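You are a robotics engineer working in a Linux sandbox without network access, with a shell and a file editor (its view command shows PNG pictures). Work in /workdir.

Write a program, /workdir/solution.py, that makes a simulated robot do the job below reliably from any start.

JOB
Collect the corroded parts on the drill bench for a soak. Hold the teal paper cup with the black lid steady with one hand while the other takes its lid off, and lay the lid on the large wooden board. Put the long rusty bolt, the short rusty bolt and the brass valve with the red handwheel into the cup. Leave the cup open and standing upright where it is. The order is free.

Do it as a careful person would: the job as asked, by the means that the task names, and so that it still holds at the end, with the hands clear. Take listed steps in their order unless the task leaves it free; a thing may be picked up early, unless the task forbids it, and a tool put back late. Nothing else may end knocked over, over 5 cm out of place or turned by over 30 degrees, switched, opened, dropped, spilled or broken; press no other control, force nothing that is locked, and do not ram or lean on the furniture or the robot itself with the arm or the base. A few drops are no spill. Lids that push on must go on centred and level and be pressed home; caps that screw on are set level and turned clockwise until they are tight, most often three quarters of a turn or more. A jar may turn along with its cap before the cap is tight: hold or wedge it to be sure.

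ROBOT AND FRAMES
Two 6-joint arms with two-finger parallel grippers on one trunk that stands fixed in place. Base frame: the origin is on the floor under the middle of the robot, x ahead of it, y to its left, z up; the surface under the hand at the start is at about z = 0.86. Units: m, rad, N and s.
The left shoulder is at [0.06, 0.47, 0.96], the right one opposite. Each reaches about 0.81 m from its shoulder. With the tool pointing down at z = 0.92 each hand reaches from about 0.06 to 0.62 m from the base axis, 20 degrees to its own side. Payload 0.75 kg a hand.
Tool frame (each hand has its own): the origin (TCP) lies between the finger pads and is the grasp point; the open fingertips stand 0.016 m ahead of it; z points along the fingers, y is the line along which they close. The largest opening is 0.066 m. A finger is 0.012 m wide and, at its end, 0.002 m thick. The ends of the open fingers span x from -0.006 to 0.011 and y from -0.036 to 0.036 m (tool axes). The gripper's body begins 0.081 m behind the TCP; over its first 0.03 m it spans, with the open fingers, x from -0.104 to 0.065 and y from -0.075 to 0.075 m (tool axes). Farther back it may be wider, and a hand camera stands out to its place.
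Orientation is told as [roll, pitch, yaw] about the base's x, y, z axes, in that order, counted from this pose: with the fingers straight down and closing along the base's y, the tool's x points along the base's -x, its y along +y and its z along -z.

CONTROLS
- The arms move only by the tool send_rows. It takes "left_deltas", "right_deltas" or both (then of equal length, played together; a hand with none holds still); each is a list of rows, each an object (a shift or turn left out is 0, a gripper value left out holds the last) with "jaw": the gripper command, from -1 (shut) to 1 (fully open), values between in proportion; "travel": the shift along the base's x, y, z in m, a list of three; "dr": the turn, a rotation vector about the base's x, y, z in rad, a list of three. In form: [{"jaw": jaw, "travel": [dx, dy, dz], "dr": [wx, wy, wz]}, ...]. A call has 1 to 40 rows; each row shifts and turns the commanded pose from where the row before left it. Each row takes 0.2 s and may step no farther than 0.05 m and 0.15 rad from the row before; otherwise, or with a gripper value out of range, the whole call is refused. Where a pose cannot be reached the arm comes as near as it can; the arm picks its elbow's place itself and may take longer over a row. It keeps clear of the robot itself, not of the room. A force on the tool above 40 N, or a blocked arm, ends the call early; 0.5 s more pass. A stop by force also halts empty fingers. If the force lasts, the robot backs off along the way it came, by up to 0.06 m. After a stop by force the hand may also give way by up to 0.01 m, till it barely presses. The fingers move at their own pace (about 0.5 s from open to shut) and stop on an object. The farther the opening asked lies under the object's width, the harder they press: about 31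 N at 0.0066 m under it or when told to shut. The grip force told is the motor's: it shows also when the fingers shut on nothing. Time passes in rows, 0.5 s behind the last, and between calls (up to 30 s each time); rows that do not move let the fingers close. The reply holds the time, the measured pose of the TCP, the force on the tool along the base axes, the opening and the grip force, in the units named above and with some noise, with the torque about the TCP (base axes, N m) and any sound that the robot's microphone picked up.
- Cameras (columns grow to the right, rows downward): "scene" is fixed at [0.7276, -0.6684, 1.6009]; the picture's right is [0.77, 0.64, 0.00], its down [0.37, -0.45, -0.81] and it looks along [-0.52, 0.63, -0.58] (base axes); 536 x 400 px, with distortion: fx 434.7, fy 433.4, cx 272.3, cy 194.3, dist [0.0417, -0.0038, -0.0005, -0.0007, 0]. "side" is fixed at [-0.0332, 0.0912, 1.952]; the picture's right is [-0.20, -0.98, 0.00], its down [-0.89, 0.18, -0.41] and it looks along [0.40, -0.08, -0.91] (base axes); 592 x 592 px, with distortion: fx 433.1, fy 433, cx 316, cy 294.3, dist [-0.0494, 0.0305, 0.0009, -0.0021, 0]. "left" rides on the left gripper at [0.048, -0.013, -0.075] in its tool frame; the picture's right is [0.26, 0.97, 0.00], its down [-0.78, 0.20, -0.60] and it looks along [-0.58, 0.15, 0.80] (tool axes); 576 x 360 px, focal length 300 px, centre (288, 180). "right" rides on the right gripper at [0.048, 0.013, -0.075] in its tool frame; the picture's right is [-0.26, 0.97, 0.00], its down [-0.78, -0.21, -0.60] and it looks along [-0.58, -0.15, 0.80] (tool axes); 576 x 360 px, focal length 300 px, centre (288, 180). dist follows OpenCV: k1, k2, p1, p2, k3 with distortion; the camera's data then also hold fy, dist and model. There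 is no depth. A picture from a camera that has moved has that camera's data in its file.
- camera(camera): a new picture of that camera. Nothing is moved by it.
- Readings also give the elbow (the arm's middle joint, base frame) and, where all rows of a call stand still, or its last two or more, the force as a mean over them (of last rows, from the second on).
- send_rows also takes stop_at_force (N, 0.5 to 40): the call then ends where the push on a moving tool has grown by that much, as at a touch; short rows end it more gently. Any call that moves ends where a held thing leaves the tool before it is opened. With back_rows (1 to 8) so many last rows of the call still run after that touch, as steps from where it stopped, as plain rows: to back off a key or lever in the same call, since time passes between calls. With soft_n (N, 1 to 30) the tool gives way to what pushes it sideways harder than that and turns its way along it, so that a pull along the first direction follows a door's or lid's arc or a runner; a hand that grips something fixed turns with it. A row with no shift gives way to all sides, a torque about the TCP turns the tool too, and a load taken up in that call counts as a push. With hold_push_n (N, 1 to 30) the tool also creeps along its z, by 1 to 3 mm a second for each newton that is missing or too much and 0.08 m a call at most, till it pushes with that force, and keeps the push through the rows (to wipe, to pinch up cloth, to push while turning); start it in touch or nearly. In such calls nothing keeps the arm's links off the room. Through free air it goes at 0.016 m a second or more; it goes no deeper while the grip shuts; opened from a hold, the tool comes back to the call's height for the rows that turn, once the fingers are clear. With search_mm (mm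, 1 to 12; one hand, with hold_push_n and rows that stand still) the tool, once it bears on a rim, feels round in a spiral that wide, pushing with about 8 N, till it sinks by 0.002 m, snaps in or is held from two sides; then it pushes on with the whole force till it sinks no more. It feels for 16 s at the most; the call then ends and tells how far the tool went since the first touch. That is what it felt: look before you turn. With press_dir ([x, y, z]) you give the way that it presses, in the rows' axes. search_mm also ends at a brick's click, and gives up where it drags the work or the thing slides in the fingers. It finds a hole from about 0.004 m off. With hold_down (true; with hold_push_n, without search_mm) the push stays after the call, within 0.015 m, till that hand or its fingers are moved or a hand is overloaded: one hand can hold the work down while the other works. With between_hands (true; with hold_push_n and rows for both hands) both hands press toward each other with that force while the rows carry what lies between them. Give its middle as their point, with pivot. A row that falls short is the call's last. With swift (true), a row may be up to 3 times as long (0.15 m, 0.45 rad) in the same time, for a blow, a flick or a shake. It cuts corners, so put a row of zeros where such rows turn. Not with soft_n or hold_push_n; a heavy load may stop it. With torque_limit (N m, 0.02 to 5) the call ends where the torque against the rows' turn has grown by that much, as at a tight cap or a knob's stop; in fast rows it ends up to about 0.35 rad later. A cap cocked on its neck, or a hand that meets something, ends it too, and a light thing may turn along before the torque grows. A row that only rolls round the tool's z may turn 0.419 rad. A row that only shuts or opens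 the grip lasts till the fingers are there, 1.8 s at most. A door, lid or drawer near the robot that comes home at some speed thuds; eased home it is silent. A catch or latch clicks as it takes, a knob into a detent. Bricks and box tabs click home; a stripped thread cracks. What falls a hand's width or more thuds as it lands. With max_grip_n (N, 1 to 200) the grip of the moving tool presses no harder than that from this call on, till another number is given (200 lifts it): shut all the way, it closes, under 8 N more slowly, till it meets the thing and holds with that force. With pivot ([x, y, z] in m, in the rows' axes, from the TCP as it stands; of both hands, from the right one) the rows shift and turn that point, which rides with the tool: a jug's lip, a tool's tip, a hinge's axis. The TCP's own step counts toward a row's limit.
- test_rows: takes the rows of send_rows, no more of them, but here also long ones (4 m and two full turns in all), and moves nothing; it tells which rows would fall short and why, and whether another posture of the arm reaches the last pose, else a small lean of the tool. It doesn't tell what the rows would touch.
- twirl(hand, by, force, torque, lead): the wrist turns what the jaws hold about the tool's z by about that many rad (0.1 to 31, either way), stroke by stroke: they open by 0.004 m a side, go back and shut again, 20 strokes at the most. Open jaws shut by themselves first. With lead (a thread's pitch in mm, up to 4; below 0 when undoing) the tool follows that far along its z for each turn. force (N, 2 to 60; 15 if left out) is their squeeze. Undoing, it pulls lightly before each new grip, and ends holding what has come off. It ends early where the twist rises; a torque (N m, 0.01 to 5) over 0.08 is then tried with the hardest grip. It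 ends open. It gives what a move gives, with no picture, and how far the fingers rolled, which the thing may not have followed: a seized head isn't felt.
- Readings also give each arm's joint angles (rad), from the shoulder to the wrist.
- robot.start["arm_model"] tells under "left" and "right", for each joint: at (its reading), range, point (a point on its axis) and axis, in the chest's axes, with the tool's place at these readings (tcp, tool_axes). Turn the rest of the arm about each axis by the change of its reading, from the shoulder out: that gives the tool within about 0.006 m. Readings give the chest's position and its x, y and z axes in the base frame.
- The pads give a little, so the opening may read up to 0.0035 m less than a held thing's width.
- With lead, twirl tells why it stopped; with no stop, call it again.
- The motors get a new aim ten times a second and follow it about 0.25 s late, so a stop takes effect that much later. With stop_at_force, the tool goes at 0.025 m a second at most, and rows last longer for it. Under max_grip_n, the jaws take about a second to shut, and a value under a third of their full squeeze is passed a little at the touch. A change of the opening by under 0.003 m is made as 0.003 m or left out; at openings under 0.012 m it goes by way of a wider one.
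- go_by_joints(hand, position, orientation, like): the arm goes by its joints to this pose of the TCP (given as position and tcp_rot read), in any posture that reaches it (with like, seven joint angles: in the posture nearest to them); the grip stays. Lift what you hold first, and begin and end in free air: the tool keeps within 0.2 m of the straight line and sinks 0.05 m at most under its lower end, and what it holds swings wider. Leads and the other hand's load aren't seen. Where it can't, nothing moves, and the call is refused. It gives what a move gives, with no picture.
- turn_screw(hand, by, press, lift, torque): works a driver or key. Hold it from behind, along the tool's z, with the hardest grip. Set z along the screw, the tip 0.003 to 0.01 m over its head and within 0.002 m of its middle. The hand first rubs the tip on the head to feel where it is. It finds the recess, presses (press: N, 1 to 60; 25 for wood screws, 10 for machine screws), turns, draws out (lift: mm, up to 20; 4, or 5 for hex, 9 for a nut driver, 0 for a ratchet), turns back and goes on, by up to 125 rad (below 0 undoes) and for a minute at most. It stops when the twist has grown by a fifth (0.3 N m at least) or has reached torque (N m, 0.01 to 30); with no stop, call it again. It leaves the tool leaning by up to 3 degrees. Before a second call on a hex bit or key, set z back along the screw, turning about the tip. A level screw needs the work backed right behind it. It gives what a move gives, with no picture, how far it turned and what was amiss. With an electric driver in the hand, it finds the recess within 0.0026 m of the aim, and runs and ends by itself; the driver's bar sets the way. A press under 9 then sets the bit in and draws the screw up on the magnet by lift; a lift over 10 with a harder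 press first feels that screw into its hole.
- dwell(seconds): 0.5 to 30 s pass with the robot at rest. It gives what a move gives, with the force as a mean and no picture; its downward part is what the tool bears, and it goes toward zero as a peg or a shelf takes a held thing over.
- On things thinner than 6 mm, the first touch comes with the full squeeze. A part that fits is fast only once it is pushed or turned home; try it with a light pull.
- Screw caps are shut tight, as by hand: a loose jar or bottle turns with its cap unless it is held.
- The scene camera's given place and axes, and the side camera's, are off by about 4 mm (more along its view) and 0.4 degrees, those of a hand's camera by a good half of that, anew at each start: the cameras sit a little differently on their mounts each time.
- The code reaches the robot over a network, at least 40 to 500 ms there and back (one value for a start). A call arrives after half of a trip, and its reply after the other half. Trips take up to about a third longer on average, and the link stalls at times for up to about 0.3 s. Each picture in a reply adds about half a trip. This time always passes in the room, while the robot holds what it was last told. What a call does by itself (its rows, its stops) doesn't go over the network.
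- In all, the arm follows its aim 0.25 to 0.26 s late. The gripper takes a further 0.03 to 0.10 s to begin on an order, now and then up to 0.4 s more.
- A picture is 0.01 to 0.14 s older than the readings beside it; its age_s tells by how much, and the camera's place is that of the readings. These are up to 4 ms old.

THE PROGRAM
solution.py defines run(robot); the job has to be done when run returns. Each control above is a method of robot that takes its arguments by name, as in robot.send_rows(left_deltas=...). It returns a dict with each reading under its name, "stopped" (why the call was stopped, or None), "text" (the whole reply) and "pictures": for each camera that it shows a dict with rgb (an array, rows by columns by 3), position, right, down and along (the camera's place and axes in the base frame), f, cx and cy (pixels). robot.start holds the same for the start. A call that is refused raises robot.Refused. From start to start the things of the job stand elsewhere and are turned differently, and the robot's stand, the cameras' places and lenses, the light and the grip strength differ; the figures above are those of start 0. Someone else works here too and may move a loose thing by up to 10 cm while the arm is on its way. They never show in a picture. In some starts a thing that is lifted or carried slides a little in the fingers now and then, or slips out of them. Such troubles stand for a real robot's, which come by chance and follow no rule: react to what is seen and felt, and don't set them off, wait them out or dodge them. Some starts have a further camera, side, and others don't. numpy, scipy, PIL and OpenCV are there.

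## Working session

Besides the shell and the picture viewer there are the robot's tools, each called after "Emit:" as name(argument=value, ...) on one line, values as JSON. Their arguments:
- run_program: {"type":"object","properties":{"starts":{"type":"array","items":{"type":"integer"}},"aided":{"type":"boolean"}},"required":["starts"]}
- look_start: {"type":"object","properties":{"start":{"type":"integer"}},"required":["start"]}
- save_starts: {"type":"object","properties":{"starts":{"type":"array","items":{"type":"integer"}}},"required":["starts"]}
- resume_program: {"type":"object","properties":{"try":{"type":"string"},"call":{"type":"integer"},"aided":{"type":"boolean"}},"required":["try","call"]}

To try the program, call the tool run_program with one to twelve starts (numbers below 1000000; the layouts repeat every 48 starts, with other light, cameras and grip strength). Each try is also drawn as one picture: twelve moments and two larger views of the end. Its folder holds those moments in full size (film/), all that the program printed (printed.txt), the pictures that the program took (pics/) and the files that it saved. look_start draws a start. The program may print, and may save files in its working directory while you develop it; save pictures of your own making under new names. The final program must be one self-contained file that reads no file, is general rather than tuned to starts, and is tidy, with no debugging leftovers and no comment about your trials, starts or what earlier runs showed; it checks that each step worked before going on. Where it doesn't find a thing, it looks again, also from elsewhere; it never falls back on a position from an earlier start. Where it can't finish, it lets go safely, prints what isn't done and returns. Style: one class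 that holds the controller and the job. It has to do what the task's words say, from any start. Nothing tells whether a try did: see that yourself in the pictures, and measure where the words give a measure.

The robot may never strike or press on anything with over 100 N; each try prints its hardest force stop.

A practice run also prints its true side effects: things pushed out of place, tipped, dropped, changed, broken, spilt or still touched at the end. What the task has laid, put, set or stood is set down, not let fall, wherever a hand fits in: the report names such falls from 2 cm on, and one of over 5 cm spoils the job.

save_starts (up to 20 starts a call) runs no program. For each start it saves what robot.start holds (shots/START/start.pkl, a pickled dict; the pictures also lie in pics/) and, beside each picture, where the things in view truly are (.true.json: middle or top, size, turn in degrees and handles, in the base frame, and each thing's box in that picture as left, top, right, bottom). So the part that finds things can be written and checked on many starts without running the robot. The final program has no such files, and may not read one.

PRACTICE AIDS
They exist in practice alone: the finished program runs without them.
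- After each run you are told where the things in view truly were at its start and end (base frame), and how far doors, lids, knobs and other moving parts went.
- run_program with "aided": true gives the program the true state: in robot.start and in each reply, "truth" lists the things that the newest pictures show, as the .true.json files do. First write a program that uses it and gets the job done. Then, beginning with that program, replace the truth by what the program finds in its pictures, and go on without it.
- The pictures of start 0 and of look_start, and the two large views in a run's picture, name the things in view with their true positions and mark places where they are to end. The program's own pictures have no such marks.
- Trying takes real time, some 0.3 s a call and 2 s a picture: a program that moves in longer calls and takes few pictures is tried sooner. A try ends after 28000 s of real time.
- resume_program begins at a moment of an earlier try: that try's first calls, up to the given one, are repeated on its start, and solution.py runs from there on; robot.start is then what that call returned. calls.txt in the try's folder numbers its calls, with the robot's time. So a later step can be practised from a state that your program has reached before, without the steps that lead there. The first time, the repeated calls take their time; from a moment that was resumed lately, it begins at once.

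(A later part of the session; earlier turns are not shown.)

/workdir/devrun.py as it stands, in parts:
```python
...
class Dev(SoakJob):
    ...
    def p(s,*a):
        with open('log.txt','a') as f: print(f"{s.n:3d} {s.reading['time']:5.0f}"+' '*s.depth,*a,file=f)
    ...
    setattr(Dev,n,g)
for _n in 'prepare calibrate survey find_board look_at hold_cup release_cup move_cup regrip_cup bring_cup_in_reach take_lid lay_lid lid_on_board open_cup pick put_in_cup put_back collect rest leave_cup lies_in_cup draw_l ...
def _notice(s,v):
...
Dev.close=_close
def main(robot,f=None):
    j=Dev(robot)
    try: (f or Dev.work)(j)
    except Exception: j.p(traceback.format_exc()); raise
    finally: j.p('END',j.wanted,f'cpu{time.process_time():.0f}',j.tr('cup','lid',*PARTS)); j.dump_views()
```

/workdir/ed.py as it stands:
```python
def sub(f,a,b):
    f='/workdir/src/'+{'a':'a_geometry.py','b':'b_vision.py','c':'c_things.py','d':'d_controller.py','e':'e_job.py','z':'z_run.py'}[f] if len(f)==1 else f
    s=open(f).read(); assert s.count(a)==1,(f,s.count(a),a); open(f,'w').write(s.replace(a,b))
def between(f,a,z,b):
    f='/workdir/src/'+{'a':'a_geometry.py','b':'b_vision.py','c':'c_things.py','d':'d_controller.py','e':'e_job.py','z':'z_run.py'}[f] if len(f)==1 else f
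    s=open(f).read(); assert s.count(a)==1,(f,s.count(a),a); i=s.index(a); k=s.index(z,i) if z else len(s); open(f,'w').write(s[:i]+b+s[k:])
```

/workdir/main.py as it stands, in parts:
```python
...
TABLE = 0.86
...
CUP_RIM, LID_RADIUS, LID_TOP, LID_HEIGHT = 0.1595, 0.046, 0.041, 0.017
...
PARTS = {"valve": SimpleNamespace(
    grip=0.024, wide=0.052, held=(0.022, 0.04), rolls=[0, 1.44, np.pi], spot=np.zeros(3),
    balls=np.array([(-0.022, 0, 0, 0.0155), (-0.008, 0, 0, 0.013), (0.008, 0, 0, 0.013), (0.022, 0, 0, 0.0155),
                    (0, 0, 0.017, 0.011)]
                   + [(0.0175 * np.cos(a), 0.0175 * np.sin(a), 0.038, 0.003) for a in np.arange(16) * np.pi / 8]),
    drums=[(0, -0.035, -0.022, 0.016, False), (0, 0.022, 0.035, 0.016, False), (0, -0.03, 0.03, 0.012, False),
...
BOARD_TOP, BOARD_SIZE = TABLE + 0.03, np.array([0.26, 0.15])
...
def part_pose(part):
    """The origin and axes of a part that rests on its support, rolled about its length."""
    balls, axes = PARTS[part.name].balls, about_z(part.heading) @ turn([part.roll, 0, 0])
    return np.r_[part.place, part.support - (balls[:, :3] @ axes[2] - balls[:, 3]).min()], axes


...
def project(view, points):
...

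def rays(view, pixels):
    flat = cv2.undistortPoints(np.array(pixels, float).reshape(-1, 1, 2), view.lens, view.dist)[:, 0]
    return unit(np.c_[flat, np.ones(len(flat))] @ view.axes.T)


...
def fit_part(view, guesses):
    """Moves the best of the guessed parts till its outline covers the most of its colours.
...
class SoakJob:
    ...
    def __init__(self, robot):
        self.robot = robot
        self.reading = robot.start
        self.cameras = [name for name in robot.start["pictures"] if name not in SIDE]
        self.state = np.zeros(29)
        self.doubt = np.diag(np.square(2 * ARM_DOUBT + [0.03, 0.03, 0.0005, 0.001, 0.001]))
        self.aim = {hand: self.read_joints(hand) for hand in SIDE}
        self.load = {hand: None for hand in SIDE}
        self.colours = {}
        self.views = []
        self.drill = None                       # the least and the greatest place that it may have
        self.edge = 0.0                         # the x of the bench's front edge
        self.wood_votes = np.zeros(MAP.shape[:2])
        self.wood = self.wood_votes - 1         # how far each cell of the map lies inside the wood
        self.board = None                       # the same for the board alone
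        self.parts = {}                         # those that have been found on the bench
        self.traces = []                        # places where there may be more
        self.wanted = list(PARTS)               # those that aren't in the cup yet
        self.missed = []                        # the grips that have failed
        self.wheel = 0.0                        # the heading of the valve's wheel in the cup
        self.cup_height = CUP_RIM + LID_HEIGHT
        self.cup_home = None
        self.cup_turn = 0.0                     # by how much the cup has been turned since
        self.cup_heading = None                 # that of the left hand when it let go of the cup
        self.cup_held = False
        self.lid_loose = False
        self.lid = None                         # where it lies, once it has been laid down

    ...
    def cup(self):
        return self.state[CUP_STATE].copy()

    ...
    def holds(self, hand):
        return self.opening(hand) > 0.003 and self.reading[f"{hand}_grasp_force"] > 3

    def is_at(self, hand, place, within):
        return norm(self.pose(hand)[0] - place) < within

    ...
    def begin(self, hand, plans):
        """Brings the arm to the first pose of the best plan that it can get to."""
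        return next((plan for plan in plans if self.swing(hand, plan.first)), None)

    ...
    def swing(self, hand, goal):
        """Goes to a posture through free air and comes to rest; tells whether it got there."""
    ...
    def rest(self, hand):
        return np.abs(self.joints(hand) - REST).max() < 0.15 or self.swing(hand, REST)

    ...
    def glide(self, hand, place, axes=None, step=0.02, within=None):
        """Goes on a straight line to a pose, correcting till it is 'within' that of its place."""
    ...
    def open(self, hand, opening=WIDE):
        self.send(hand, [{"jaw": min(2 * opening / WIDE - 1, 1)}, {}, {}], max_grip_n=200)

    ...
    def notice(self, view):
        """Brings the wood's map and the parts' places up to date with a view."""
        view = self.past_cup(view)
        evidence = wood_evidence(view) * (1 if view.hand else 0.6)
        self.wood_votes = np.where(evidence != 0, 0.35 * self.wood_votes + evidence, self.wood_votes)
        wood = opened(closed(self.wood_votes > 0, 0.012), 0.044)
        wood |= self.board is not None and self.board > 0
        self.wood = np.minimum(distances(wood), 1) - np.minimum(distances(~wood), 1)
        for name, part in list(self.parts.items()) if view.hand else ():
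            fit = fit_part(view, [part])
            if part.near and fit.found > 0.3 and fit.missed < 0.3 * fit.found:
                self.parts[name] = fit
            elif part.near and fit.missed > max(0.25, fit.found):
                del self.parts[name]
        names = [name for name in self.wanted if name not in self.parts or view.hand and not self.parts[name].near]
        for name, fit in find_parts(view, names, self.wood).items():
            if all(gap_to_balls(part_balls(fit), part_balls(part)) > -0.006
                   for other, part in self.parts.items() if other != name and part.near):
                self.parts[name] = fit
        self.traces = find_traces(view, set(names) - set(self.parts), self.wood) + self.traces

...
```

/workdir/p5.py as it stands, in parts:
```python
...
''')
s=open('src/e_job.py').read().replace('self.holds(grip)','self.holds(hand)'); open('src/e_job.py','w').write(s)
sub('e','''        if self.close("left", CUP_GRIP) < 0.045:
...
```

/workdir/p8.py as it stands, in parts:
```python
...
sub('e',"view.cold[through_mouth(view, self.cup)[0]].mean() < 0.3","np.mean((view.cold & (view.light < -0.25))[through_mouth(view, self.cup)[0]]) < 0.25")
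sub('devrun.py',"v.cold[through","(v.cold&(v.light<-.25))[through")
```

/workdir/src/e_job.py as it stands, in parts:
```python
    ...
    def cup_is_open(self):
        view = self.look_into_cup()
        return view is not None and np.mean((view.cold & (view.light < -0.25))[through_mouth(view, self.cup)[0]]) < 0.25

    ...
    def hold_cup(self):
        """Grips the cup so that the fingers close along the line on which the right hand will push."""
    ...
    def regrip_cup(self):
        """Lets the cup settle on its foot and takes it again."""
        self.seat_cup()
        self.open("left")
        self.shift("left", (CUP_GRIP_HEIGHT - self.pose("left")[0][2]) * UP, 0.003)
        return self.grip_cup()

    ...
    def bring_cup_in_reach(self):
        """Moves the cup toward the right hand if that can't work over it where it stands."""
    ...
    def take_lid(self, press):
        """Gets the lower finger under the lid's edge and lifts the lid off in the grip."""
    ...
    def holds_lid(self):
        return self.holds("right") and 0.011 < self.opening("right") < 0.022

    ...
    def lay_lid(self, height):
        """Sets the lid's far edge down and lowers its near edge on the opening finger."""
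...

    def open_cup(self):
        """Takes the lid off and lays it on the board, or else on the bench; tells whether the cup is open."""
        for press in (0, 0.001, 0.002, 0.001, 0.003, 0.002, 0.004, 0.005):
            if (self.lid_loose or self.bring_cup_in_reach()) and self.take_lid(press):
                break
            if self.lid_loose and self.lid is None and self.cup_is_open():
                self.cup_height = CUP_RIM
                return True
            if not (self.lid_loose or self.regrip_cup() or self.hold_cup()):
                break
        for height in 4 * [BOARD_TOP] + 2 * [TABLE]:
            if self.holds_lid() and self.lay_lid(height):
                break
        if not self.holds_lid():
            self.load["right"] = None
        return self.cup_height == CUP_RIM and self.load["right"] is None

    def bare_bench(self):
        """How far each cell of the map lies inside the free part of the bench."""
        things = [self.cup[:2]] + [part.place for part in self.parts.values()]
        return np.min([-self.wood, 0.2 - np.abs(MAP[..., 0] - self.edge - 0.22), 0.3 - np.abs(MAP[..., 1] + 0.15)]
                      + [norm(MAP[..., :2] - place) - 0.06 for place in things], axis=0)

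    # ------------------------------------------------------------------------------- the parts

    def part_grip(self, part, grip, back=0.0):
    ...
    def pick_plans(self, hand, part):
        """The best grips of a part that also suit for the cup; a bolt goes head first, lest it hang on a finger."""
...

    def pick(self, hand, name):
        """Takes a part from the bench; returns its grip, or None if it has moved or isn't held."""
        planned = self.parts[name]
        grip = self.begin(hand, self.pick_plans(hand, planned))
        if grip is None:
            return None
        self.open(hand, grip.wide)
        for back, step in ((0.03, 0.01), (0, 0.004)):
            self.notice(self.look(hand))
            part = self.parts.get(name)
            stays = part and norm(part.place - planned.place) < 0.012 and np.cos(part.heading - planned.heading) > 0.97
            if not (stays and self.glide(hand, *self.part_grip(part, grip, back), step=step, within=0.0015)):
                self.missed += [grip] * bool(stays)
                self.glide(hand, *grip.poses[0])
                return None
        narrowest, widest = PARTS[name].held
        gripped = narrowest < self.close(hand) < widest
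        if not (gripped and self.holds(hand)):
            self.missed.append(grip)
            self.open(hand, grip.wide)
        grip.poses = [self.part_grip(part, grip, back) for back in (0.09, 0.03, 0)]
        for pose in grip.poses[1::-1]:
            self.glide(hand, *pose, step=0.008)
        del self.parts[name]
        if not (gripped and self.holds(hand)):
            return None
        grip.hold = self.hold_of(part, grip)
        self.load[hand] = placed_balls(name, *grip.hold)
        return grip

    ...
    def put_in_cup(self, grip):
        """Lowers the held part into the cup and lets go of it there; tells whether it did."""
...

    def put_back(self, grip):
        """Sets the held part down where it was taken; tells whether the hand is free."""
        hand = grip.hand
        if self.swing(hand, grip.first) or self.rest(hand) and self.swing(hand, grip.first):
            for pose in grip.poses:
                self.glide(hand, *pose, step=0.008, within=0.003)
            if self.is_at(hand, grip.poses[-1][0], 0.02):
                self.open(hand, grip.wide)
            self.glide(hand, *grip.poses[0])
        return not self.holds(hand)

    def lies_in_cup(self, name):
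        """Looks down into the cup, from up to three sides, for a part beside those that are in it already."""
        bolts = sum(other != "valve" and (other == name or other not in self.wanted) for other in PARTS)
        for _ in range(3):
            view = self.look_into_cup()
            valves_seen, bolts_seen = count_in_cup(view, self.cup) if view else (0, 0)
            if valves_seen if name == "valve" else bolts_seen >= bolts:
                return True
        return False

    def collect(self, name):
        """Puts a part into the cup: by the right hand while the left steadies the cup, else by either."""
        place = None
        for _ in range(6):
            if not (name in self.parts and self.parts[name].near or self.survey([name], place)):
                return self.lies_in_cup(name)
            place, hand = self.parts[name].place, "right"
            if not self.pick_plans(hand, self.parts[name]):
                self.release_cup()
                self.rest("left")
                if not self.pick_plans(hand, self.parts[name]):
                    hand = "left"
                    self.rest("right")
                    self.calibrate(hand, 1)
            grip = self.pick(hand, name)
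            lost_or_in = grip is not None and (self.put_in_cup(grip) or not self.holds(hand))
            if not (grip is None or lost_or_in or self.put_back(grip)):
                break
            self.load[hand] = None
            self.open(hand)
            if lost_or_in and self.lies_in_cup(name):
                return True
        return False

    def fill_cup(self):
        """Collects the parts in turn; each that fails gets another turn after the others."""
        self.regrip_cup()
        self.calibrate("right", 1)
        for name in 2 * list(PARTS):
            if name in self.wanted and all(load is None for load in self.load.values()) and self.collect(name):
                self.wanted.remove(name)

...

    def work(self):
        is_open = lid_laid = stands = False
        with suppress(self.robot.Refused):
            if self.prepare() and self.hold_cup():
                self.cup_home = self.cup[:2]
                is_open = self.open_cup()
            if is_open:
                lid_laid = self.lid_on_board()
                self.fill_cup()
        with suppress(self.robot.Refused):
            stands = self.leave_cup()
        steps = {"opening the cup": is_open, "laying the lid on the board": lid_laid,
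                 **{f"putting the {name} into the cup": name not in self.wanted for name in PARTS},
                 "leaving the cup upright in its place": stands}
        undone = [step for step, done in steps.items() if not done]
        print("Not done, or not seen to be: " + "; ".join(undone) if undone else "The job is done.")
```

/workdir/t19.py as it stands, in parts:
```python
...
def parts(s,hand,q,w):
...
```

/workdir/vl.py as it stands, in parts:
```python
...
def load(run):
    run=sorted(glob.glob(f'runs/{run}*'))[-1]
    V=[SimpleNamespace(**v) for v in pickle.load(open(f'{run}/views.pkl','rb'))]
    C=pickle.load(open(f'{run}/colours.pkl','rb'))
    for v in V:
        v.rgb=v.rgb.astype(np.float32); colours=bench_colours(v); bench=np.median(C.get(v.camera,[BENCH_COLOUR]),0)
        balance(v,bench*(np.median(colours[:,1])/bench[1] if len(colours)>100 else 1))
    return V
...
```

```bash
cd /workdir && cat > /tmp/e1.py <<'EOF'
from ed import *
sub('b','''def rays(view, pixels):''','''def in_picture(view, point):
    pixel = project(view, point)
    return (point - view.place) @ view.axes[:, 2] > 0.05 and np.all((pixel > 0) & (pixel < view.hidden.shape[::-1]))


def rays(view, pixels):''')
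sub('d','''        for name, part in list(self.parts.items()) if view.hand else ():
            fit = fit_part(view, [part])
            if part.near and fit.found > 0.3 and fit.missed < 0.3 * fit.found:
                self.parts[name] = fit
            elif part.near and fit.missed > max(0.25, fit.found):
                del self.parts[name]
''','''        for name, part in list(self.parts.items()):
            if view.hand and part.near and in_picture(view, part_pose(part)[0]):
                fit = fit_part(view, [part])
                if fit.found > 0.3 and fit.missed < 0.3 * fit.found:
                    self.parts[name] = fit
                elif fit.missed > max(0.25, fit.found):
                    del self.parts[name]
''')
sub('d','''        self.missed = []                        # the grips that have failed
''','''        self.grip = None                        # that of the part that a hand is busy with
        self.missed = []                        # the grips that have failed
''')
between('e','''    def open_cup(self):''','''    def bare_bench(self):''','''    def open_cup(self):
        """Takes the lid off the held cup and lays it down; tells whether the cup is open."""
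        if not self.hold_cup():
            return False
        self.cup_home = self.cup[:2]
        for press in (0, 0.001, 0.002, 0.001, 0.003, 0.002, 0.004, 0.005):
            if (self.lid_loose or self.bring_cup_in_reach()) and self.take_lid(press):
                return self.free_from_lid()
            if self.lid_loose and self.lid is None and self.cup_is_open():
                self.cup_height = CUP_RIM
                return True
            if not (self.lid_loose or self.regrip_cup() or self.hold_cup()):
                break
        return False

    def free_from_lid(self):
        """Lays a held lid on the board, or else on the bench; tells whether the hand is free of it."""
        for height in 4 * [BOARD_TOP] + 2 * [TABLE]:
            if self.grip is None and self.holds_lid():
                self.lay_lid(height)
        if self.grip is None and not self.holds_lid():
            self.load["right"] = None
        return self.load["right"] is None

''')
between('e','''    def pick(self, hand, name):''','''        self.open(hand, grip.wide)
        for back, step''','''    def pick(self, hand, name):
        """Takes a part from the bench; returns its grip, or None if it has moved or isn't held."""
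        planned = self.parts[name]
        self.grip = grip = self.begin(hand, self.pick_plans(hand, planned))
        if grip is None:
            return None
''')
between('e','''    def put_back(self, grip):''','''    def lies_in_cup''','''    def free_from_part(self):
        """Sets a part that is still held down where it was taken; tells whether the hand is free of it."""
        grip = self.grip
        if grip is None:
            return True
        hand = grip.hand
        if self.holds(hand) and (self.swing(hand, grip.first) or self.rest(hand) and self.swing(hand, grip.first)):
            for pose in grip.poses:
                self.glide(hand, *pose, step=0.008, within=0.003)
            if self.is_at(hand, grip.poses[-1][0], 0.02):
                self.open(hand, grip.wide)
            self.glide(hand, *grip.poses[0])
        if not self.holds(hand):
            self.grip = self.load[hand] = None
            self.open(hand)
        return self.grip is None

''')
sub('e','''            lost_or_in = grip is not None and (self.put_in_cup(grip) or not self.holds(hand))
            if not (grip is None or lost_or_in or self.put_back(grip)):
                break
            self.load[hand] = None
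            self.open(hand)
''','''            lost_or_in = grip is not None and (self.put_in_cup(grip) or not self.holds(hand))
            if not self.free_from_part():
                break
''')
sub('e','''            if name in self.wanted and all(load is None for load in self.load.values()) and self.collect(name):
''','''            if name in self.wanted and self.free_from_part() and self.attempt(self.collect, name):
''')
s=open('src/e_job.py').read()
i=s.index('    def work(self):')
s=s[:i]+'''    def attempt(self, step, *arguments):
        """Runs a step; an error ends that step alone, so that the hands still let go safely."""
        try:
            return step(*arguments)
        except Exception as error:
            print(f"{step.__name__} was cut short: {error!r}")
            return False

    def work(self):
        is_open = self.attempt(self.prepare) and self.attempt(self.open_cup)
        lid_laid = is_open and self.attempt(self.lid_on_board)
        if is_open:
            self.attempt(self.fill_cup)
        hands_free = self.attempt(self.free_from_part) and self.attempt(self.free_from_lid)
        steps = {"opening the cup": is_open, "laying the lid on the board": lid_laid,
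                 **{f"putting the {name} into the cup": name not in self.wanted for name in PARTS},
                 "leaving the cup upright in its place": self.attempt(self.leave_cup), "freeing the hands": hands_free}
        undone = [step for step, done in steps.items() if not done]
        print("Not done, or not seen to be: " + "; ".join(undone) if undone else "The job is done.")
'''
open('src/e_job.py','w').write(s)
sub('devrun.py',"put_in_cup put_back collect","put_in_cup free_from_part collect")
sub('devrun.py',"def main(robot,f=None):","""def _attempt(s,step,*a):
    try: return step(*a)
    except Exception: s.p('ERROR',traceback.format_exc()[-900:]); print('ERROR in',step); return False
Dev.attempt=_attempt
def main(robot,f=None):""")
EOF
python /tmp/e1.py 2>&1 || PYTHONPATH=/workdir python /tmp/e1.py; python -c "import devrun" && grep -n "def lay_lid" -A16 src/e_job.py
```

```text
233:    def lay_lid(self, height):
234-        """Sets the lid's far edge down and lowers its near edge on the opening finger."""
235-        plan = self.begin("right", self.lay_plans(self.board if height == BOARD_TOP else self.bare_bench(), height))
236-        if plan is None or not (self.board_stays() and self.holds_lid()):
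237-            return False
238-        self.glide("right", plan.poses[1][0] + 0.012 * UP, plan.poses[1][1], step=0.01, within=0.002)
239-        self.glide("right", *plan.poses[1], step=0.004)
240-        for opening in (0.025, 0.04, 0.055, WIDE):
241-            self.open("right", opening)
242-        self.load["right"], self.lid = None, plan.spot
243-        for pose in plan.poses[2:]:
244-            self.glide("right", *pose, step=0.005)
245-        return True
246-
247-    def lid_on_board(self):
248-        """Looks for the lid where it was laid; tells whether it lies wholly on the board."""
249-        for _ in range(0 if self.lid is None else 3):
```

```bash
cd /workdir && python - <<'EOF'
from ed import *
sub('e','''            if self.grip is None and self.holds_lid():
                self.lay_lid(height)
        if self.grip is None and not self.holds_lid():
''','''            if self.holds_lid():
                self.lay_lid(height)
        if not self.holds_lid():
''')
EOF
python -c "import devrun"
```

```text
(no output)
```

Emit:
run_program(starts=[120,122,128,135,140,142,143,108], aided=true)

```text
start 120: the program ran to its end; ended at 616 s after 421 calls; force stops 0; side effects: none; picture: runs/057_start120/film.png
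truly, at the start (base frame, m): paper coffee cup middle [0.449, 0.188, 0.941], turned -171.0 degrees; long rusty bolt middle [0.29, 0.007, 0.868], turned -113.0 degrees; short rusty bolt middle [0.409, -0.054, 0.868], turned -6.0 degrees; tarnished brass valve middle [0.393, -0.189, 0.888], turned 134.0 degrees; cup lid middle [0.449, 0.188, 1.032], turned -171.0 degrees; drill vise screw middle [0.403, 0.405, 1.07], turned to -0.0 degrees (shut 0.0, open 2520.0); drill press switch middle [0.47, 0.405, 1.331], turned to -0.0 degrees (shut 0.0, open 50.0); drill vise jaw middle [0.48, 0.405, 1.069], slid to -0.0 (shut 0.0, open 0.028); drill press feed lever middle [0.57, 0.319, 1.33], turned to -0.0 degrees (shut 0.0, open 160.0); drill press chuck middle [0.535, 0.405, 1.212], turned to 0.0 degrees (shut 0.0, open 360.0); pine block middle [0.5, -0.271, 0.875], turned 0.0 degrees; drill press quill middle [0.535, 0.405, 1.303], slid to -0.0 (shut 0.0, open 0.07); drill press table middle [0.54, 0.405, 1.041], slid to 0.06 (shut 0.0, open 0.08)
truly, at the end (base frame, m): paper coffee cup middle [0.452, 0.183, 0.941], turned -167.0 degrees; long rusty bolt middle [0.466, 0.173, 0.92], turned 105.0 degrees; tarnished brass valve middle [0.453, 0.186, 0.91], turned 78.0 degrees; drill vise screw middle [0.403, 0.405, 1.07], turned to -0.0 degrees (shut 0.0, open 2520.0); drill press switch middle [0.47, 0.405, 1.331], turned to -0.0 degrees (shut 0.0, open 50.0); drill vise jaw middle [0.48, 0.405, 1.069], slid to -0.0 (shut 0.0, open 0.028); drill press chuck middle [0.535, 0.405, 1.212], turned to 0.0 degrees (shut 0.0, open 360.0); drill press quill middle [0.535, 0.405, 1.303], slid to -0.0 (shut 0.0, open 0.07); drill press table middle [0.54, 0.405, 1.041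], slid to 0.06 (shut 0.0, open 0.08); drill press feed lever middle [0.57, 0.319, 1.33], turned to -0.0 degrees (shut 0.0, open 160.0)
truly, parts that move: drill vise screw turns from 0 (shut) to 2520 (open) degrees: -0 at the start, -0 to -0 on the way, -0 at the end; drill press switch turns from 0 (shut) to 50 (open) degrees: -0 at the start, -0 to -0 on the way, -0 at the end; drill vise jaw slides from 0 (shut) to 28 (open) mm: -0 at the start, -0 to -0 on the way, -0 at the end; drill press feed lever turns from 0 (shut) to 160 (open) degrees: -0 at the start, -0 to -0 on the way, -0 at the end; drill press chuck turns from 0 (shut) to 360 (open) degrees: 0 at the start, 0 to 0 on the way, 0 at the end; drill press quill slides from 0 (shut) to 70 (open) mm: -0 at the start, -0 to -0 on the way, -0 at the end; drill press table slides from 0 (shut) to 80 (open) mm: 60 at the start, 60 to 60 on the way, 60 at the end; table crank turns from -2160 (shut) to 720 (open) degrees: -0 at the start, -0 to -0 on the way, -0 at the end
The job is done.

start 122: the program ran to its end; ended at 444 s after 289 calls; force stops 0; side effects: none; picture: runs/057_start122/film.png
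truly, at the start (base frame, m): paper coffee cup middle [0.406, 0.306, 0.941], turned 52.0 degrees; long rusty bolt middle [0.395, 0.018, 0.868], turned -110.0 degrees; short rusty bolt middle [0.306, -0.031, 0.868], turned -55.0 degrees; tarnished brass valve middle [0.475, -0.231, 0.888], turned -175.0 degrees; cup lid middle [0.406, 0.306, 1.032], turned 52.0 degrees; drill vise screw middle [0.403, 0.455, 1.07], turned to -0.0 degrees (shut 0.0, open 2520.0); drill press switch middle [0.47, 0.455, 1.331], turned to -0.0 degrees (shut 0.0, open 50.0); drill vise jaw middle [0.48, 0.455, 1.069], slid to -0.0 (shut 0.0, open 0.028); drill press chuck middle [0.535, 0.455, 1.212], turned to 0.0 degrees (shut 0.0, open 360.0); drill press feed lever middle [0.57, 0.369, 1.33], turned to -0.0 degrees (shut 0.0, open 160.0); drill press quill middle [0.535, 0.455, 1.303], slid to -0.0 (shut 0.0, open 0.07); pine block middle [0.5, -0.308, 0.875], turned 0.0 degrees; drill press table middle [0.54, 0.455, 1.041], slid to 0.06 (shut 0.0, open 0.08)
truly, at the end (base frame, m): paper coffee cup middle [0.413, 0.305, 0.941], turned 54.0 degrees; long rusty bolt middle [0.424, 0.292, 0.92], turned 49.0 degrees; short rusty bolt middle [0.396, 0.306, 0.905], turned 49.0 degrees; tarnished brass valve middle [0.415, 0.308, 0.91], turned 67.0 degrees; drill vise screw middle [0.403, 0.455, 1.07], turned to -0.0 degrees (shut 0.0, open 2520.0); drill press switch middle [0.47, 0.455, 1.331], turned to -0.0 degrees (shut 0.0, open 50.0); drill vise jaw middle [0.48, 0.455, 1.069], slid to -0.0 (shut 0.0, open 0.028); drill press chuck middle [0.535, 0.455, 1.212], turned to 0.0 degrees (shut 0.0, open 360.0); drill press quill middle [0.535, 0.455, 1.303], slid to -0.0 (shut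 0.0, open 0.07); drill press table middle [0.54, 0.455, 1.041], slid to 0.06 (shut 0.0, open 0.08); drill press feed lever middle [0.57, 0.369, 1.33], turned to -0.0 degrees (shut 0.0, open 160.0)
truly, parts that move: drill vise screw turns from 0 (shut) to 2520 (open) degrees: -0 at the start, -0 to -0 on the way, -0 at the end; drill press switch turns from 0 (shut) to 50 (open) degrees: -0 at the start, -0 to -0 on the way, -0 at the end; drill vise jaw slides from 0 (shut) to 28 (open) mm: -0 at the start, -0 to -0 on the way, -0 at the end; drill press chuck turns from 0 (shut) to 360 (open) degrees: 0 at the start, 0 to 0 on the way, 0 at the end; drill press feed lever turns from 0 (shut) to 160 (open) degrees: -0 at the start, -0 to -0 on the way, -0 at the end; drill press quill slides from 0 (shut) to 70 (open) mm: -0 at the start, -0 to -0 on the way, -0 at the end; drill press table slides from 0 (shut) to 80 (open) mm: 60 at the start, 60 to 60 on the way, 60 at the end; table crank turns from -2160 (shut) to 720 (open) degrees: -0 at the start, -0 to -0 on the way, -0 at the end
The job is done.

start 128: the program ran to its end; ended at 415 s after 275 calls; force stops 0; side effects: none; picture: runs/057_start128/film.png
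truly, at the start (base frame, m): paper coffee cup middle [0.431, 0.272, 0.941], turned -120.0 degrees; long rusty bolt middle [0.302, 0.163, 0.868], turned -167.0 degrees; short rusty bolt middle [0.3, 0.075, 0.868], turned -175.0 degrees; tarnished brass valve middle [0.35, -0.172, 0.888], turned 68.0 degrees; cup lid middle [0.431, 0.272, 1.032], turned -120.0 degrees; drill vise screw middle [0.403, 0.505, 1.07], turned to -0.0 degrees (shut 0.0, open 2520.0); drill press switch middle [0.47, 0.505, 1.331], turned to -0.0 degrees (shut 0.0, open 50.0); drill vise jaw middle [0.48, 0.505, 1.069], slid to -0.0 (shut 0.0, open 0.028); drill press chuck middle [0.535, 0.505, 1.212], turned to 0.0 degrees (shut 0.0, open 360.0); drill press feed lever middle [0.57, 0.419, 1.33], turned to -0.0 degrees (shut 0.0, open 160.0); drill press quill middle [0.535, 0.505, 1.303], slid to -0.0 (shut 0.0, open 0.07); drill press table middle [0.54, 0.505, 1.041], slid to 0.06 (shut 0.0, open 0.08); table crank middle [0.67, 0.433, 1.068], turned to -0.0 degrees (shut -2160.0, open 720.0); pine block middle [0.5, -0.185, 0.875], turned 0.0 degrees
truly, at the end (base frame, m): paper coffee cup middle [0.44, 0.266, 0.941], turned -120.0 degrees; long rusty bolt middle [0.459, 0.269, 0.921], turned 61.0 degrees; short rusty bolt middle [0.423, 0.264, 0.905], turned 78.0 degrees; tarnished brass valve middle [0.44, 0.269, 0.911], turned -107.0 degrees; drill vise screw middle [0.403, 0.505, 1.07], turned to -0.0 degrees (shut 0.0, open 2520.0); drill press switch middle [0.47, 0.505, 1.331], turned to -0.0 degrees (shut 0.0, open 50.0); drill vise jaw middle [0.48, 0.505, 1.069], slid to -0.0 (shut 0.0, open 0.028); drill press chuck middle [0.535, 0.505, 1.212], turned to 0.0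 degrees (shut 0.0, open 360.0); drill press quill middle [0.535, 0.505, 1.303], slid to -0.0 (shut 0.0, open 0.07); drill press table middle [0.54, 0.505, 1.041], slid to 0.06 (shut 0.0, open 0.08); drill press feed lever middle [0.57, 0.419, 1.33], turned to -0.0 degrees (shut 0.0, open 160.0)
truly, parts that move: drill vise screw turns from 0 (shut) to 2520 (open) degrees: -0 at the start, -0 to -0 on the way, -0 at the end; drill press switch turns from 0 (shut) to 50 (open) degrees: -0 at the start, -0 to -0 on the way, -0 at the end; drill vise jaw slides from 0 (shut) to 28 (open) mm: -0 at the start, -0 to -0 on the way, -0 at the end; drill press chuck turns from 0 (shut) to 360 (open) degrees: 0 at the start, 0 to 0 on the way, 0 at the end; drill press feed lever turns from 0 (shut) to 160 (open) degrees: -0 at the start, -0 to -0 on the way, -0 at the end; drill press quill slides from 0 (shut) to 70 (open) mm: -0 at the start, -0 to -0 on the way, -0 at the end; drill press table slides from 0 (shut) to 80 (open) mm: 60 at the start, 60 to 60 on the way, 60 at the end; table crank turns from -2160 (shut) to 720 (open) degrees: -0 at the start, -0 to -0 on the way, -0 at the end
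The job is done.

start 135: the program ran to its end; ended at 407 s after 276 calls; force stops 0; side effects: none; picture: runs/057_start135/film.png
truly, at the start (base frame, m): paper coffee cup middle [0.438, 0.352, 0.941], turned -137.0 degrees; long rusty bolt middle [0.46, 0.087, 0.868], turned 32.0 degrees; short rusty bolt middle [0.347, 0.004, 0.868], turned -102.0 degrees; tarnished brass valve middle [0.417, -0.181, 0.888], turned 85.0 degrees; cup lid middle [0.438, 0.352, 1.032], turned -137.0 degrees; drill vise screw middle [0.453, 0.505, 1.07], turned to -0.0 degrees (shut 0.0, open 2520.0); drill press switch middle [0.52, 0.505, 1.331], turned to -0.0 degrees (shut 0.0, open 50.0); drill vise jaw middle [0.53, 0.505, 1.069], slid to -0.0 (shut 0.0, open 0.028); drill press chuck middle [0.585, 0.505, 1.212], turned to 0.0 degrees (shut 0.0, open 360.0); drill press quill middle [0.585, 0.505, 1.303], slid to -0.0 (shut 0.0, open 0.07); drill press feed lever middle [0.62, 0.419, 1.33], turned to -0.0 degrees (shut 0.0, open 160.0); drill press table middle [0.59, 0.505, 1.041], slid to 0.06 (shut 0.0, open 0.08)
truly, at the end (base frame, m): paper coffee cup middle [0.448, 0.349, 0.941], turned -136.0 degrees; long rusty bolt middle [0.46, 0.339, 0.918], turned 59.0 degrees; short rusty bolt middle [0.431, 0.345, 0.905], turned 141.0 degrees; tarnished brass valve middle [0.448, 0.352, 0.91], turned -98.0 degrees; drill vise screw middle [0.453, 0.505, 1.07], turned to -0.0 degrees (shut 0.0, open 2520.0); drill press switch middle [0.52, 0.505, 1.331], turned to -0.0 degrees (shut 0.0, open 50.0); drill vise jaw middle [0.53, 0.505, 1.069], slid to -0.0 (shut 0.0, open 0.028); drill press chuck middle [0.585, 0.505, 1.212], turned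 to 0.0 degrees (shut 0.0, open 360.0); drill press quill middle [0.585, 0.505, 1.303], slid to -0.0 (shut 0.0, open 0.07); drill press table middle [0.59, 0.505, 1.041], slid to 0.06 (shut 0.0, open 0.08); drill press feed lever middle [0.62, 0.419, 1.33], turned to -0.0 degrees (shut 0.0, open 160.0)
truly, parts that move: drill vise screw turns from 0 (shut) to 2520 (open) degrees: -0 at the start, -0 to -0 on the way, -0 at the end; drill press switch turns from 0 (shut) to 50 (open) degrees: -0 at the start, -0 to -0 on the way, -0 at the end; drill vise jaw slides from 0 (shut) to 28 (open) mm: -0 at the start, -0 to -0 on the way, -0 at the end; drill press chuck turns from 0 (shut) to 360 (open) degrees: 0 at the start, 0 to 0 on the way, 0 at the end; drill press quill slides from 0 (shut) to 70 (open) mm: -0 at the start, -0 to -0 on the way, -0 at the end; drill press feed lever turns from 0 (shut) to 160 (open) degrees: -0 at the start, -0 to -0 on the way, -0 at the end; drill press table slides from 0 (shut) to 80 (open) mm: 60 at the start, 60 to 60 on the way, 60 at the end; table crank turns from -2160 (shut) to 720 (open) degrees: -0 at the start, -0 to -0 on the way, -0 at the end
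The job is done.

start 140: the program ran to its end; ended at 474 s after 313 calls; force stops 0; side effects: none; picture: runs/057_start140/film.png
truly, at the start (base frame, m): paper coffee cup middle [0.394, 0.248, 0.941], turned 157.0 degrees; long rusty bolt middle [0.354, 0.123, 0.868], turned 130.0 degrees; short rusty bolt middle [0.393, -0.089, 0.868], turned -95.0 degrees; tarnished brass valve middle [0.393, -0.246, 0.888], turned -138.0 degrees; cup lid middle [0.394, 0.248, 1.032], turned 157.0 degrees; drill vise screw middle [0.403, 0.405, 1.07], turned to -0.0 degrees (shut 0.0, open 2520.0); drill vise jaw middle [0.48, 0.405, 1.069], slid to -0.0 (shut 0.0, open 0.028); drill press chuck middle [0.535, 0.405, 1.212], turned to 0.0 degrees (shut 0.0, open 360.0); drill press feed lever middle [0.57, 0.319, 1.33], turned to -0.0 degrees (shut 0.0, open 160.0); drill press table middle [0.54, 0.405, 1.041], slid to 0.06 (shut 0.0, open 0.08); pine block middle [0.5, -0.313, 0.875], turned 0.0 degrees; table crank middle [0.67, 0.333, 1.068], turned to -0.0 degrees (shut -2160.0, open 720.0)
truly, at the end (base frame, m): paper coffee cup middle [0.399, 0.248, 0.941], turned 158.0 degrees; long rusty bolt middle [0.421, 0.25, 0.92], turned -104.0 degrees; short rusty bolt middle [0.383, 0.248, 0.905], turned 71.0 degrees; tarnished brass valve middle [0.4, 0.251, 0.91], turned 68.0 degrees; drill vise screw middle [0.403, 0.405, 1.07], turned to -0.0 degrees (shut 0.0, open 2520.0); drill vise jaw middle [0.48, 0.405, 1.069], slid to -0.0 (shut 0.0, open 0.028); drill press chuck middle [0.535, 0.405, 1.212], turned to 0.0 degrees (shut 0.0, open 360.0); drill press table middle [0.54, 0.405, 1.041], slid to 0.06 (shut 0.0, open 0.08);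 drill press feed lever middle [0.57, 0.319, 1.33], turned to -0.0 degrees (shut 0.0, open 160.0)
truly, parts that move: drill vise screw turns from 0 (shut) to 2520 (open) degrees: -0 at the start, -0 to -0 on the way, -0 at the end; drill vise jaw slides from 0 (shut) to 28 (open) mm: -0 at the start, -0 to -0 on the way, -0 at the end; drill press chuck turns from 0 (shut) to 360 (open) degrees: 0 at the start, 0 to 0 on the way, 0 at the end; drill press feed lever turns from 0 (shut) to 160 (open) degrees: -0 at the start, -0 to -0 on the way, -0 at the end; drill press table slides from 0 (shut) to 80 (open) mm: 60 at the start, 60 to 60 on the way, 60 at the end; table crank turns from -2160 (shut) to 720 (open) degrees: -0 at the start, -0 to -0 on the way, -0 at the end; spring clamp handle turns from -28 (shut) to 14 (open) degrees: -0.2 at the start, -0.2 to -0.2 on the way, -0.2 at the end; spring clamp handle turns from -28 (shut) to 14 (open) degrees: -0.2 at the start, -0.2 to -0.2 on the way, -0.2 at the end
The job is done.

start 142: the program ran to its end; ended at 386 s after 272 calls; force stops 0; side effects: none; picture: runs/057_start142/film.png
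truly, at the start (base frame, m): paper coffee cup middle [0.377, 0.189, 0.941], turned -51.0 degrees; long rusty bolt middle [0.376, -0.028, 0.868], turned 163.0 degrees; short rusty bolt middle [0.286, -0.197, 0.868], turned 38.0 degrees; tarnished brass valve middle [0.364, -0.307, 0.888], turned 5.0 degrees; drill vise screw middle [0.403, 0.405, 1.07], turned to -0.0 degrees (shut 0.0, open 2520.0); drill vise jaw middle [0.48, 0.405, 1.069], slid to -0.0 (shut 0.0, open 0.028); drill press chuck middle [0.535, 0.405, 1.212], turned to 0.0 degrees (shut 0.0, open 360.0); drill press switch middle [0.47, 0.405, 1.331], turned to -0.0 degrees (shut 0.0, open 50.0); drill press table middle [0.54, 0.405, 1.041], slid to 0.06 (shut 0.0, open 0.08); drill press quill middle [0.535, 0.405, 1.303], slid to -0.0 (shut 0.0, open 0.07); cup lid middle [0.377, 0.189, 1.032], turned -51.0 degrees; drill press feed lever middle [0.57, 0.319, 1.33], turned to -0.0 degrees (shut 0.0, open 160.0); pine block middle [0.5, -0.343, 0.875], turned 0.0 degrees; table crank middle [0.67, 0.333, 1.068], turned to -0.0 degrees (shut -2160.0, open 720.0)
truly, at the end (base frame, m): paper coffee cup middle [0.381, 0.187, 0.941], turned -53.0 degrees; long rusty bolt middle [0.398, 0.183, 0.92], turned 44.0 degrees; short rusty bolt middle [0.364, 0.196, 0.906], turned 94.0 degrees; tarnished brass valve middle [0.382, 0.189, 0.911], turned 63.0 degrees; drill vise screw middle [0.403, 0.405, 1.07], turned to -0.0 degrees (shut 0.0, open 2520.0); drill press switch middle [0.47, 0.405, 1.331], turned to -0.0 degrees (shut 0.0, open 50.0); drill vise jaw middle [0.48, 0.405, 1.069], slid to -0.0 (shut 0.0, open 0.028); drill press chuck middle [0.535, 0.405, 1.212], turned to 0.0 degrees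 (shut 0.0, open 360.0); drill press quill middle [0.535, 0.405, 1.303], slid to -0.0 (shut 0.0, open 0.07); drill press table middle [0.54, 0.405, 1.041], slid to 0.06 (shut 0.0, open 0.08); drill press feed lever middle [0.57, 0.319, 1.33], turned to -0.0 degrees (shut 0.0, open 160.0); pine block middle [0.5, -0.343, 0.875], turned 0.0 degrees
truly, parts that move: drill vise screw turns from 0 (shut) to 2520 (open) degrees: -0 at the start, -0 to -0 on the way, -0 at the end; drill vise jaw slides from 0 (shut) to 28 (open) mm: -0 at the start, -0 to -0 on the way, -0 at the end; drill press chuck turns from 0 (shut) to 360 (open) degrees: 0 at the start, 0 to 0 on the way, 0 at the end; drill press switch turns from 0 (shut) to 50 (open) degrees: -0 at the start, -0 to -0 on the way, -0 at the end; drill press table slides from 0 (shut) to 80 (open) mm: 60 at the start, 60 to 60 on the way, 60 at the end; drill press quill slides from 0 (shut) to 70 (open) mm: -0 at the start, -0 to -0 on the way, -0 at the end; drill press feed lever turns from 0 (shut) to 160 (open) degrees: -0 at the start, -0 to -0 on the way, -0 at the end; table crank turns from -2160 (shut) to 720 (open) degrees: -0 at the start, -0 to -0 on the way, -0 at the end
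The job is done.

start 143: the program ran to its end; ended at 980 s after 599 calls; force stops 1, the hardest at 40 N; side effects: none; picture: runs/057_start143/film.png
truly, at the start (base frame, m): paper coffee cup middle [0.322, 0.215, 0.941], turned 86.0 degrees; long rusty bolt middle [0.413, 0.012, 0.868], turned 32.0 degrees; short rusty bolt middle [0.291, -0.1, 0.868], turned -69.0 degrees; tarnished brass valve middle [0.322, -0.227, 0.888], turned -121.0 degrees; cup lid middle [0.322, 0.215, 1.032], turned 86.0 degrees; drill vise screw middle [0.403, 0.405, 1.07], turned to -0.0 degrees (shut 0.0, open 2520.0); drill press switch middle [0.47, 0.405, 1.331], turned to -0.0 degrees (shut 0.0, open 50.0); drill vise jaw middle [0.48, 0.405, 1.069], slid to -0.0 (shut 0.0, open 0.028); drill press chuck middle [0.535, 0.405, 1.212], turned to 0.0 degrees (shut 0.0, open 360.0); drill press feed lever middle [0.57, 0.319, 1.33], turned to -0.0 degrees (shut 0.0, open 160.0); drill press quill middle [0.535, 0.405, 1.303], slid to -0.0 (shut 0.0, open 0.07); drill press table middle [0.54, 0.405, 1.041], slid to 0.06 (shut 0.0, open 0.08); pine block middle [0.5, -0.299, 0.875], turned 0.0 degrees; table crank middle [0.67, 0.333, 1.068], turned to -0.0 degrees (shut -2160.0, open 720.0)
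truly, at the end (base frame, m): paper coffee cup middle [0.323, 0.209, 0.941], turned 85.0 degrees; long rusty bolt middle [0.331, 0.224, 0.92], turned -72.0 degrees; short rusty bolt middle [0.327, 0.194, 0.905], turned 106.0 degrees; tarnished brass valve middle [0.32, 0.21, 0.91], turned -5.0 degrees; drill vise screw middle [0.403, 0.405, 1.07], turned to -0.0 degrees (shut 0.0, open 2520.0); drill press switch middle [0.47, 0.405, 1.331], turned to -0.0 degrees (shut 0.0, open 50.0); drill vise jaw middle [0.48, 0.405, 1.069], slid to -0.0 (shut 0.0, open 0.028); drill press chuck middle [0.535, 0.405, 1.212], turned to 0.0 degrees (shut 0.0, open 360.0); drill press quill middle [0.535, 0.405, 1.303], slid to -0.0 (shut 0.0, open 0.07); drill press table middle [0.54, 0.405, 1.041], slid to 0.06 (shut 0.0, open 0.08); drill press feed lever middle [0.57, 0.319, 1.33], turned to -0.0 degrees (shut 0.0, open 160.0)
truly, parts that move: drill vise screw turns from 0 (shut) to 2520 (open) degrees: -0 at the start, -0 to -0 on the way, -0 at the end; drill press switch turns from 0 (shut) to 50 (open) degrees: -0 at the start, -0 to -0 on the way, -0 at the end; drill vise jaw slides from 0 (shut) to 28 (open) mm: -0 at the start, -0 to -0 on the way, -0 at the end; drill press chuck turns from 0 (shut) to 360 (open) degrees: 0 at the start, 0 to 0 on the way, 0 at the end; drill press feed lever turns from 0 (shut) to 160 (open) degrees: -0 at the start, -0 to -0 on the way, -0 at the end; drill press quill slides from 0 (shut) to 70 (open) mm: -0 at the start, -0 to -0 on the way, -0 at the end; drill press table slides from 0 (shut) to 80 (open) mm: 60 at the start, 60 to 60 on the way, 60 at the end; table crank turns from -2160 (shut) to 720 (open) degrees: -0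 at the start, -0 to -0 on the way, -0 at the end
Not done, or not seen to be: putting the short bolt into the cup

start 108: the program ran to its end; ended at 511 s after 398 calls; force stops 0; side effects: none; picture: runs/057_start108/film.png
truly, at the start (base frame, m): paper coffee cup middle [0.433, 0.124, 0.941], turned 79.0 degrees; long rusty bolt middle [0.286, -0.12, 0.868], turned 58.0 degrees; short rusty bolt middle [0.398, -0.118, 0.868], turned 101.0 degrees; tarnished brass valve middle [0.316, -0.337, 0.888], turned 118.0 degrees; drill vise screw middle [0.403, 0.505, 1.07], turned to -0.0 degrees (shut 0.0, open 2520.0); drill vise jaw middle [0.48, 0.505, 1.069], slid to -0.0 (shut 0.0, open 0.028); drill press chuck middle [0.535, 0.505, 1.212], turned to 0.0 degrees (shut 0.0, open 360.0); drill press switch middle [0.47, 0.505, 1.331], turned to -0.0 degrees (shut 0.0, open 50.0); drill press table middle [0.54, 0.505, 1.041], slid to 0.06 (shut 0.0, open 0.08); drill press quill middle [0.535, 0.505, 1.303], slid to -0.0 (shut 0.0, open 0.07); drill press feed lever middle [0.57, 0.419, 1.33], turned to -0.0 degrees (shut 0.0, open 160.0); pine block middle [0.5, -0.469, 0.875], turned 0.0 degrees; table crank middle [0.67, 0.433, 1.068], turned to -0.0 degrees (shut -2160.0, open 720.0); cup lid middle [0.433, 0.124, 1.032], turned 79.0 degrees
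truly, at the end (base frame, m): paper coffee cup middle [0.436, 0.123, 0.941], turned 79.0 degrees; tarnished brass valve middle [0.438, 0.126, 0.91], turned -114.0 degrees; drill vise screw middle [0.403, 0.505, 1.07], turned to -0.0 degrees (shut 0.0, open 2520.0); drill press switch middle [0.47, 0.505, 1.331], turned to -0.0 degrees (shut 0.0, open 50.0); drill vise jaw middle [0.48, 0.505, 1.069], slid to -0.0 (shut 0.0, open 0.028); drill press chuck middle [0.535, 0.505, 1.212], turned to 0.0 degrees (shut 0.0, open 360.0); drill press quill middle [0.535, 0.505, 1.303], slid to -0.0 (shut 0.0, open 0.07); drill press table middle [0.54, 0.505, 1.041], slid to 0.06 (shut 0.0, open 0.08); drill press feed lever middle [0.57, 0.419, 1.33], turned to -0.0 degrees (shut 0.0, open 160.0); pine block middle [0.5, -0.469, 0.875], turned 0.0 degrees
truly, parts that move: drill vise screw turns from 0 (shut) to 2520 (open) degrees: -0 at the start, -0 to -0 on the way, -0 at the end; drill vise jaw slides from 0 (shut) to 28 (open) mm: -0 at the start, -0 to -0 on the way, -0 at the end; drill press chuck turns from 0 (shut) to 360 (open) degrees: 0 at the start, 0 to 0 on the way, 0 at the end; drill press switch turns from 0 (shut) to 50 (open) degrees: -0 at the start, -0 to -0 on the way, -0 at the end; drill press table slides from 0 (shut) to 80 (open) mm: 60 at the start, 60 to 60 on the way, 60 at the end; drill press quill slides from 0 (shut) to 70 (open) mm: -0 at the start, -0 to -0 on the way, -0 at the end; drill press feed lever turns from 0 (shut) to 160 (open) degrees: -0 at the start, -0 to -0 on the way, -0 at the end; table crank turns from -2160 (shut) to 720 (open) degrees: -0 at the start, -0 to -0 on the way, -0 at the end
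Not done, or not seen to be: putting the short bolt into the cup
```

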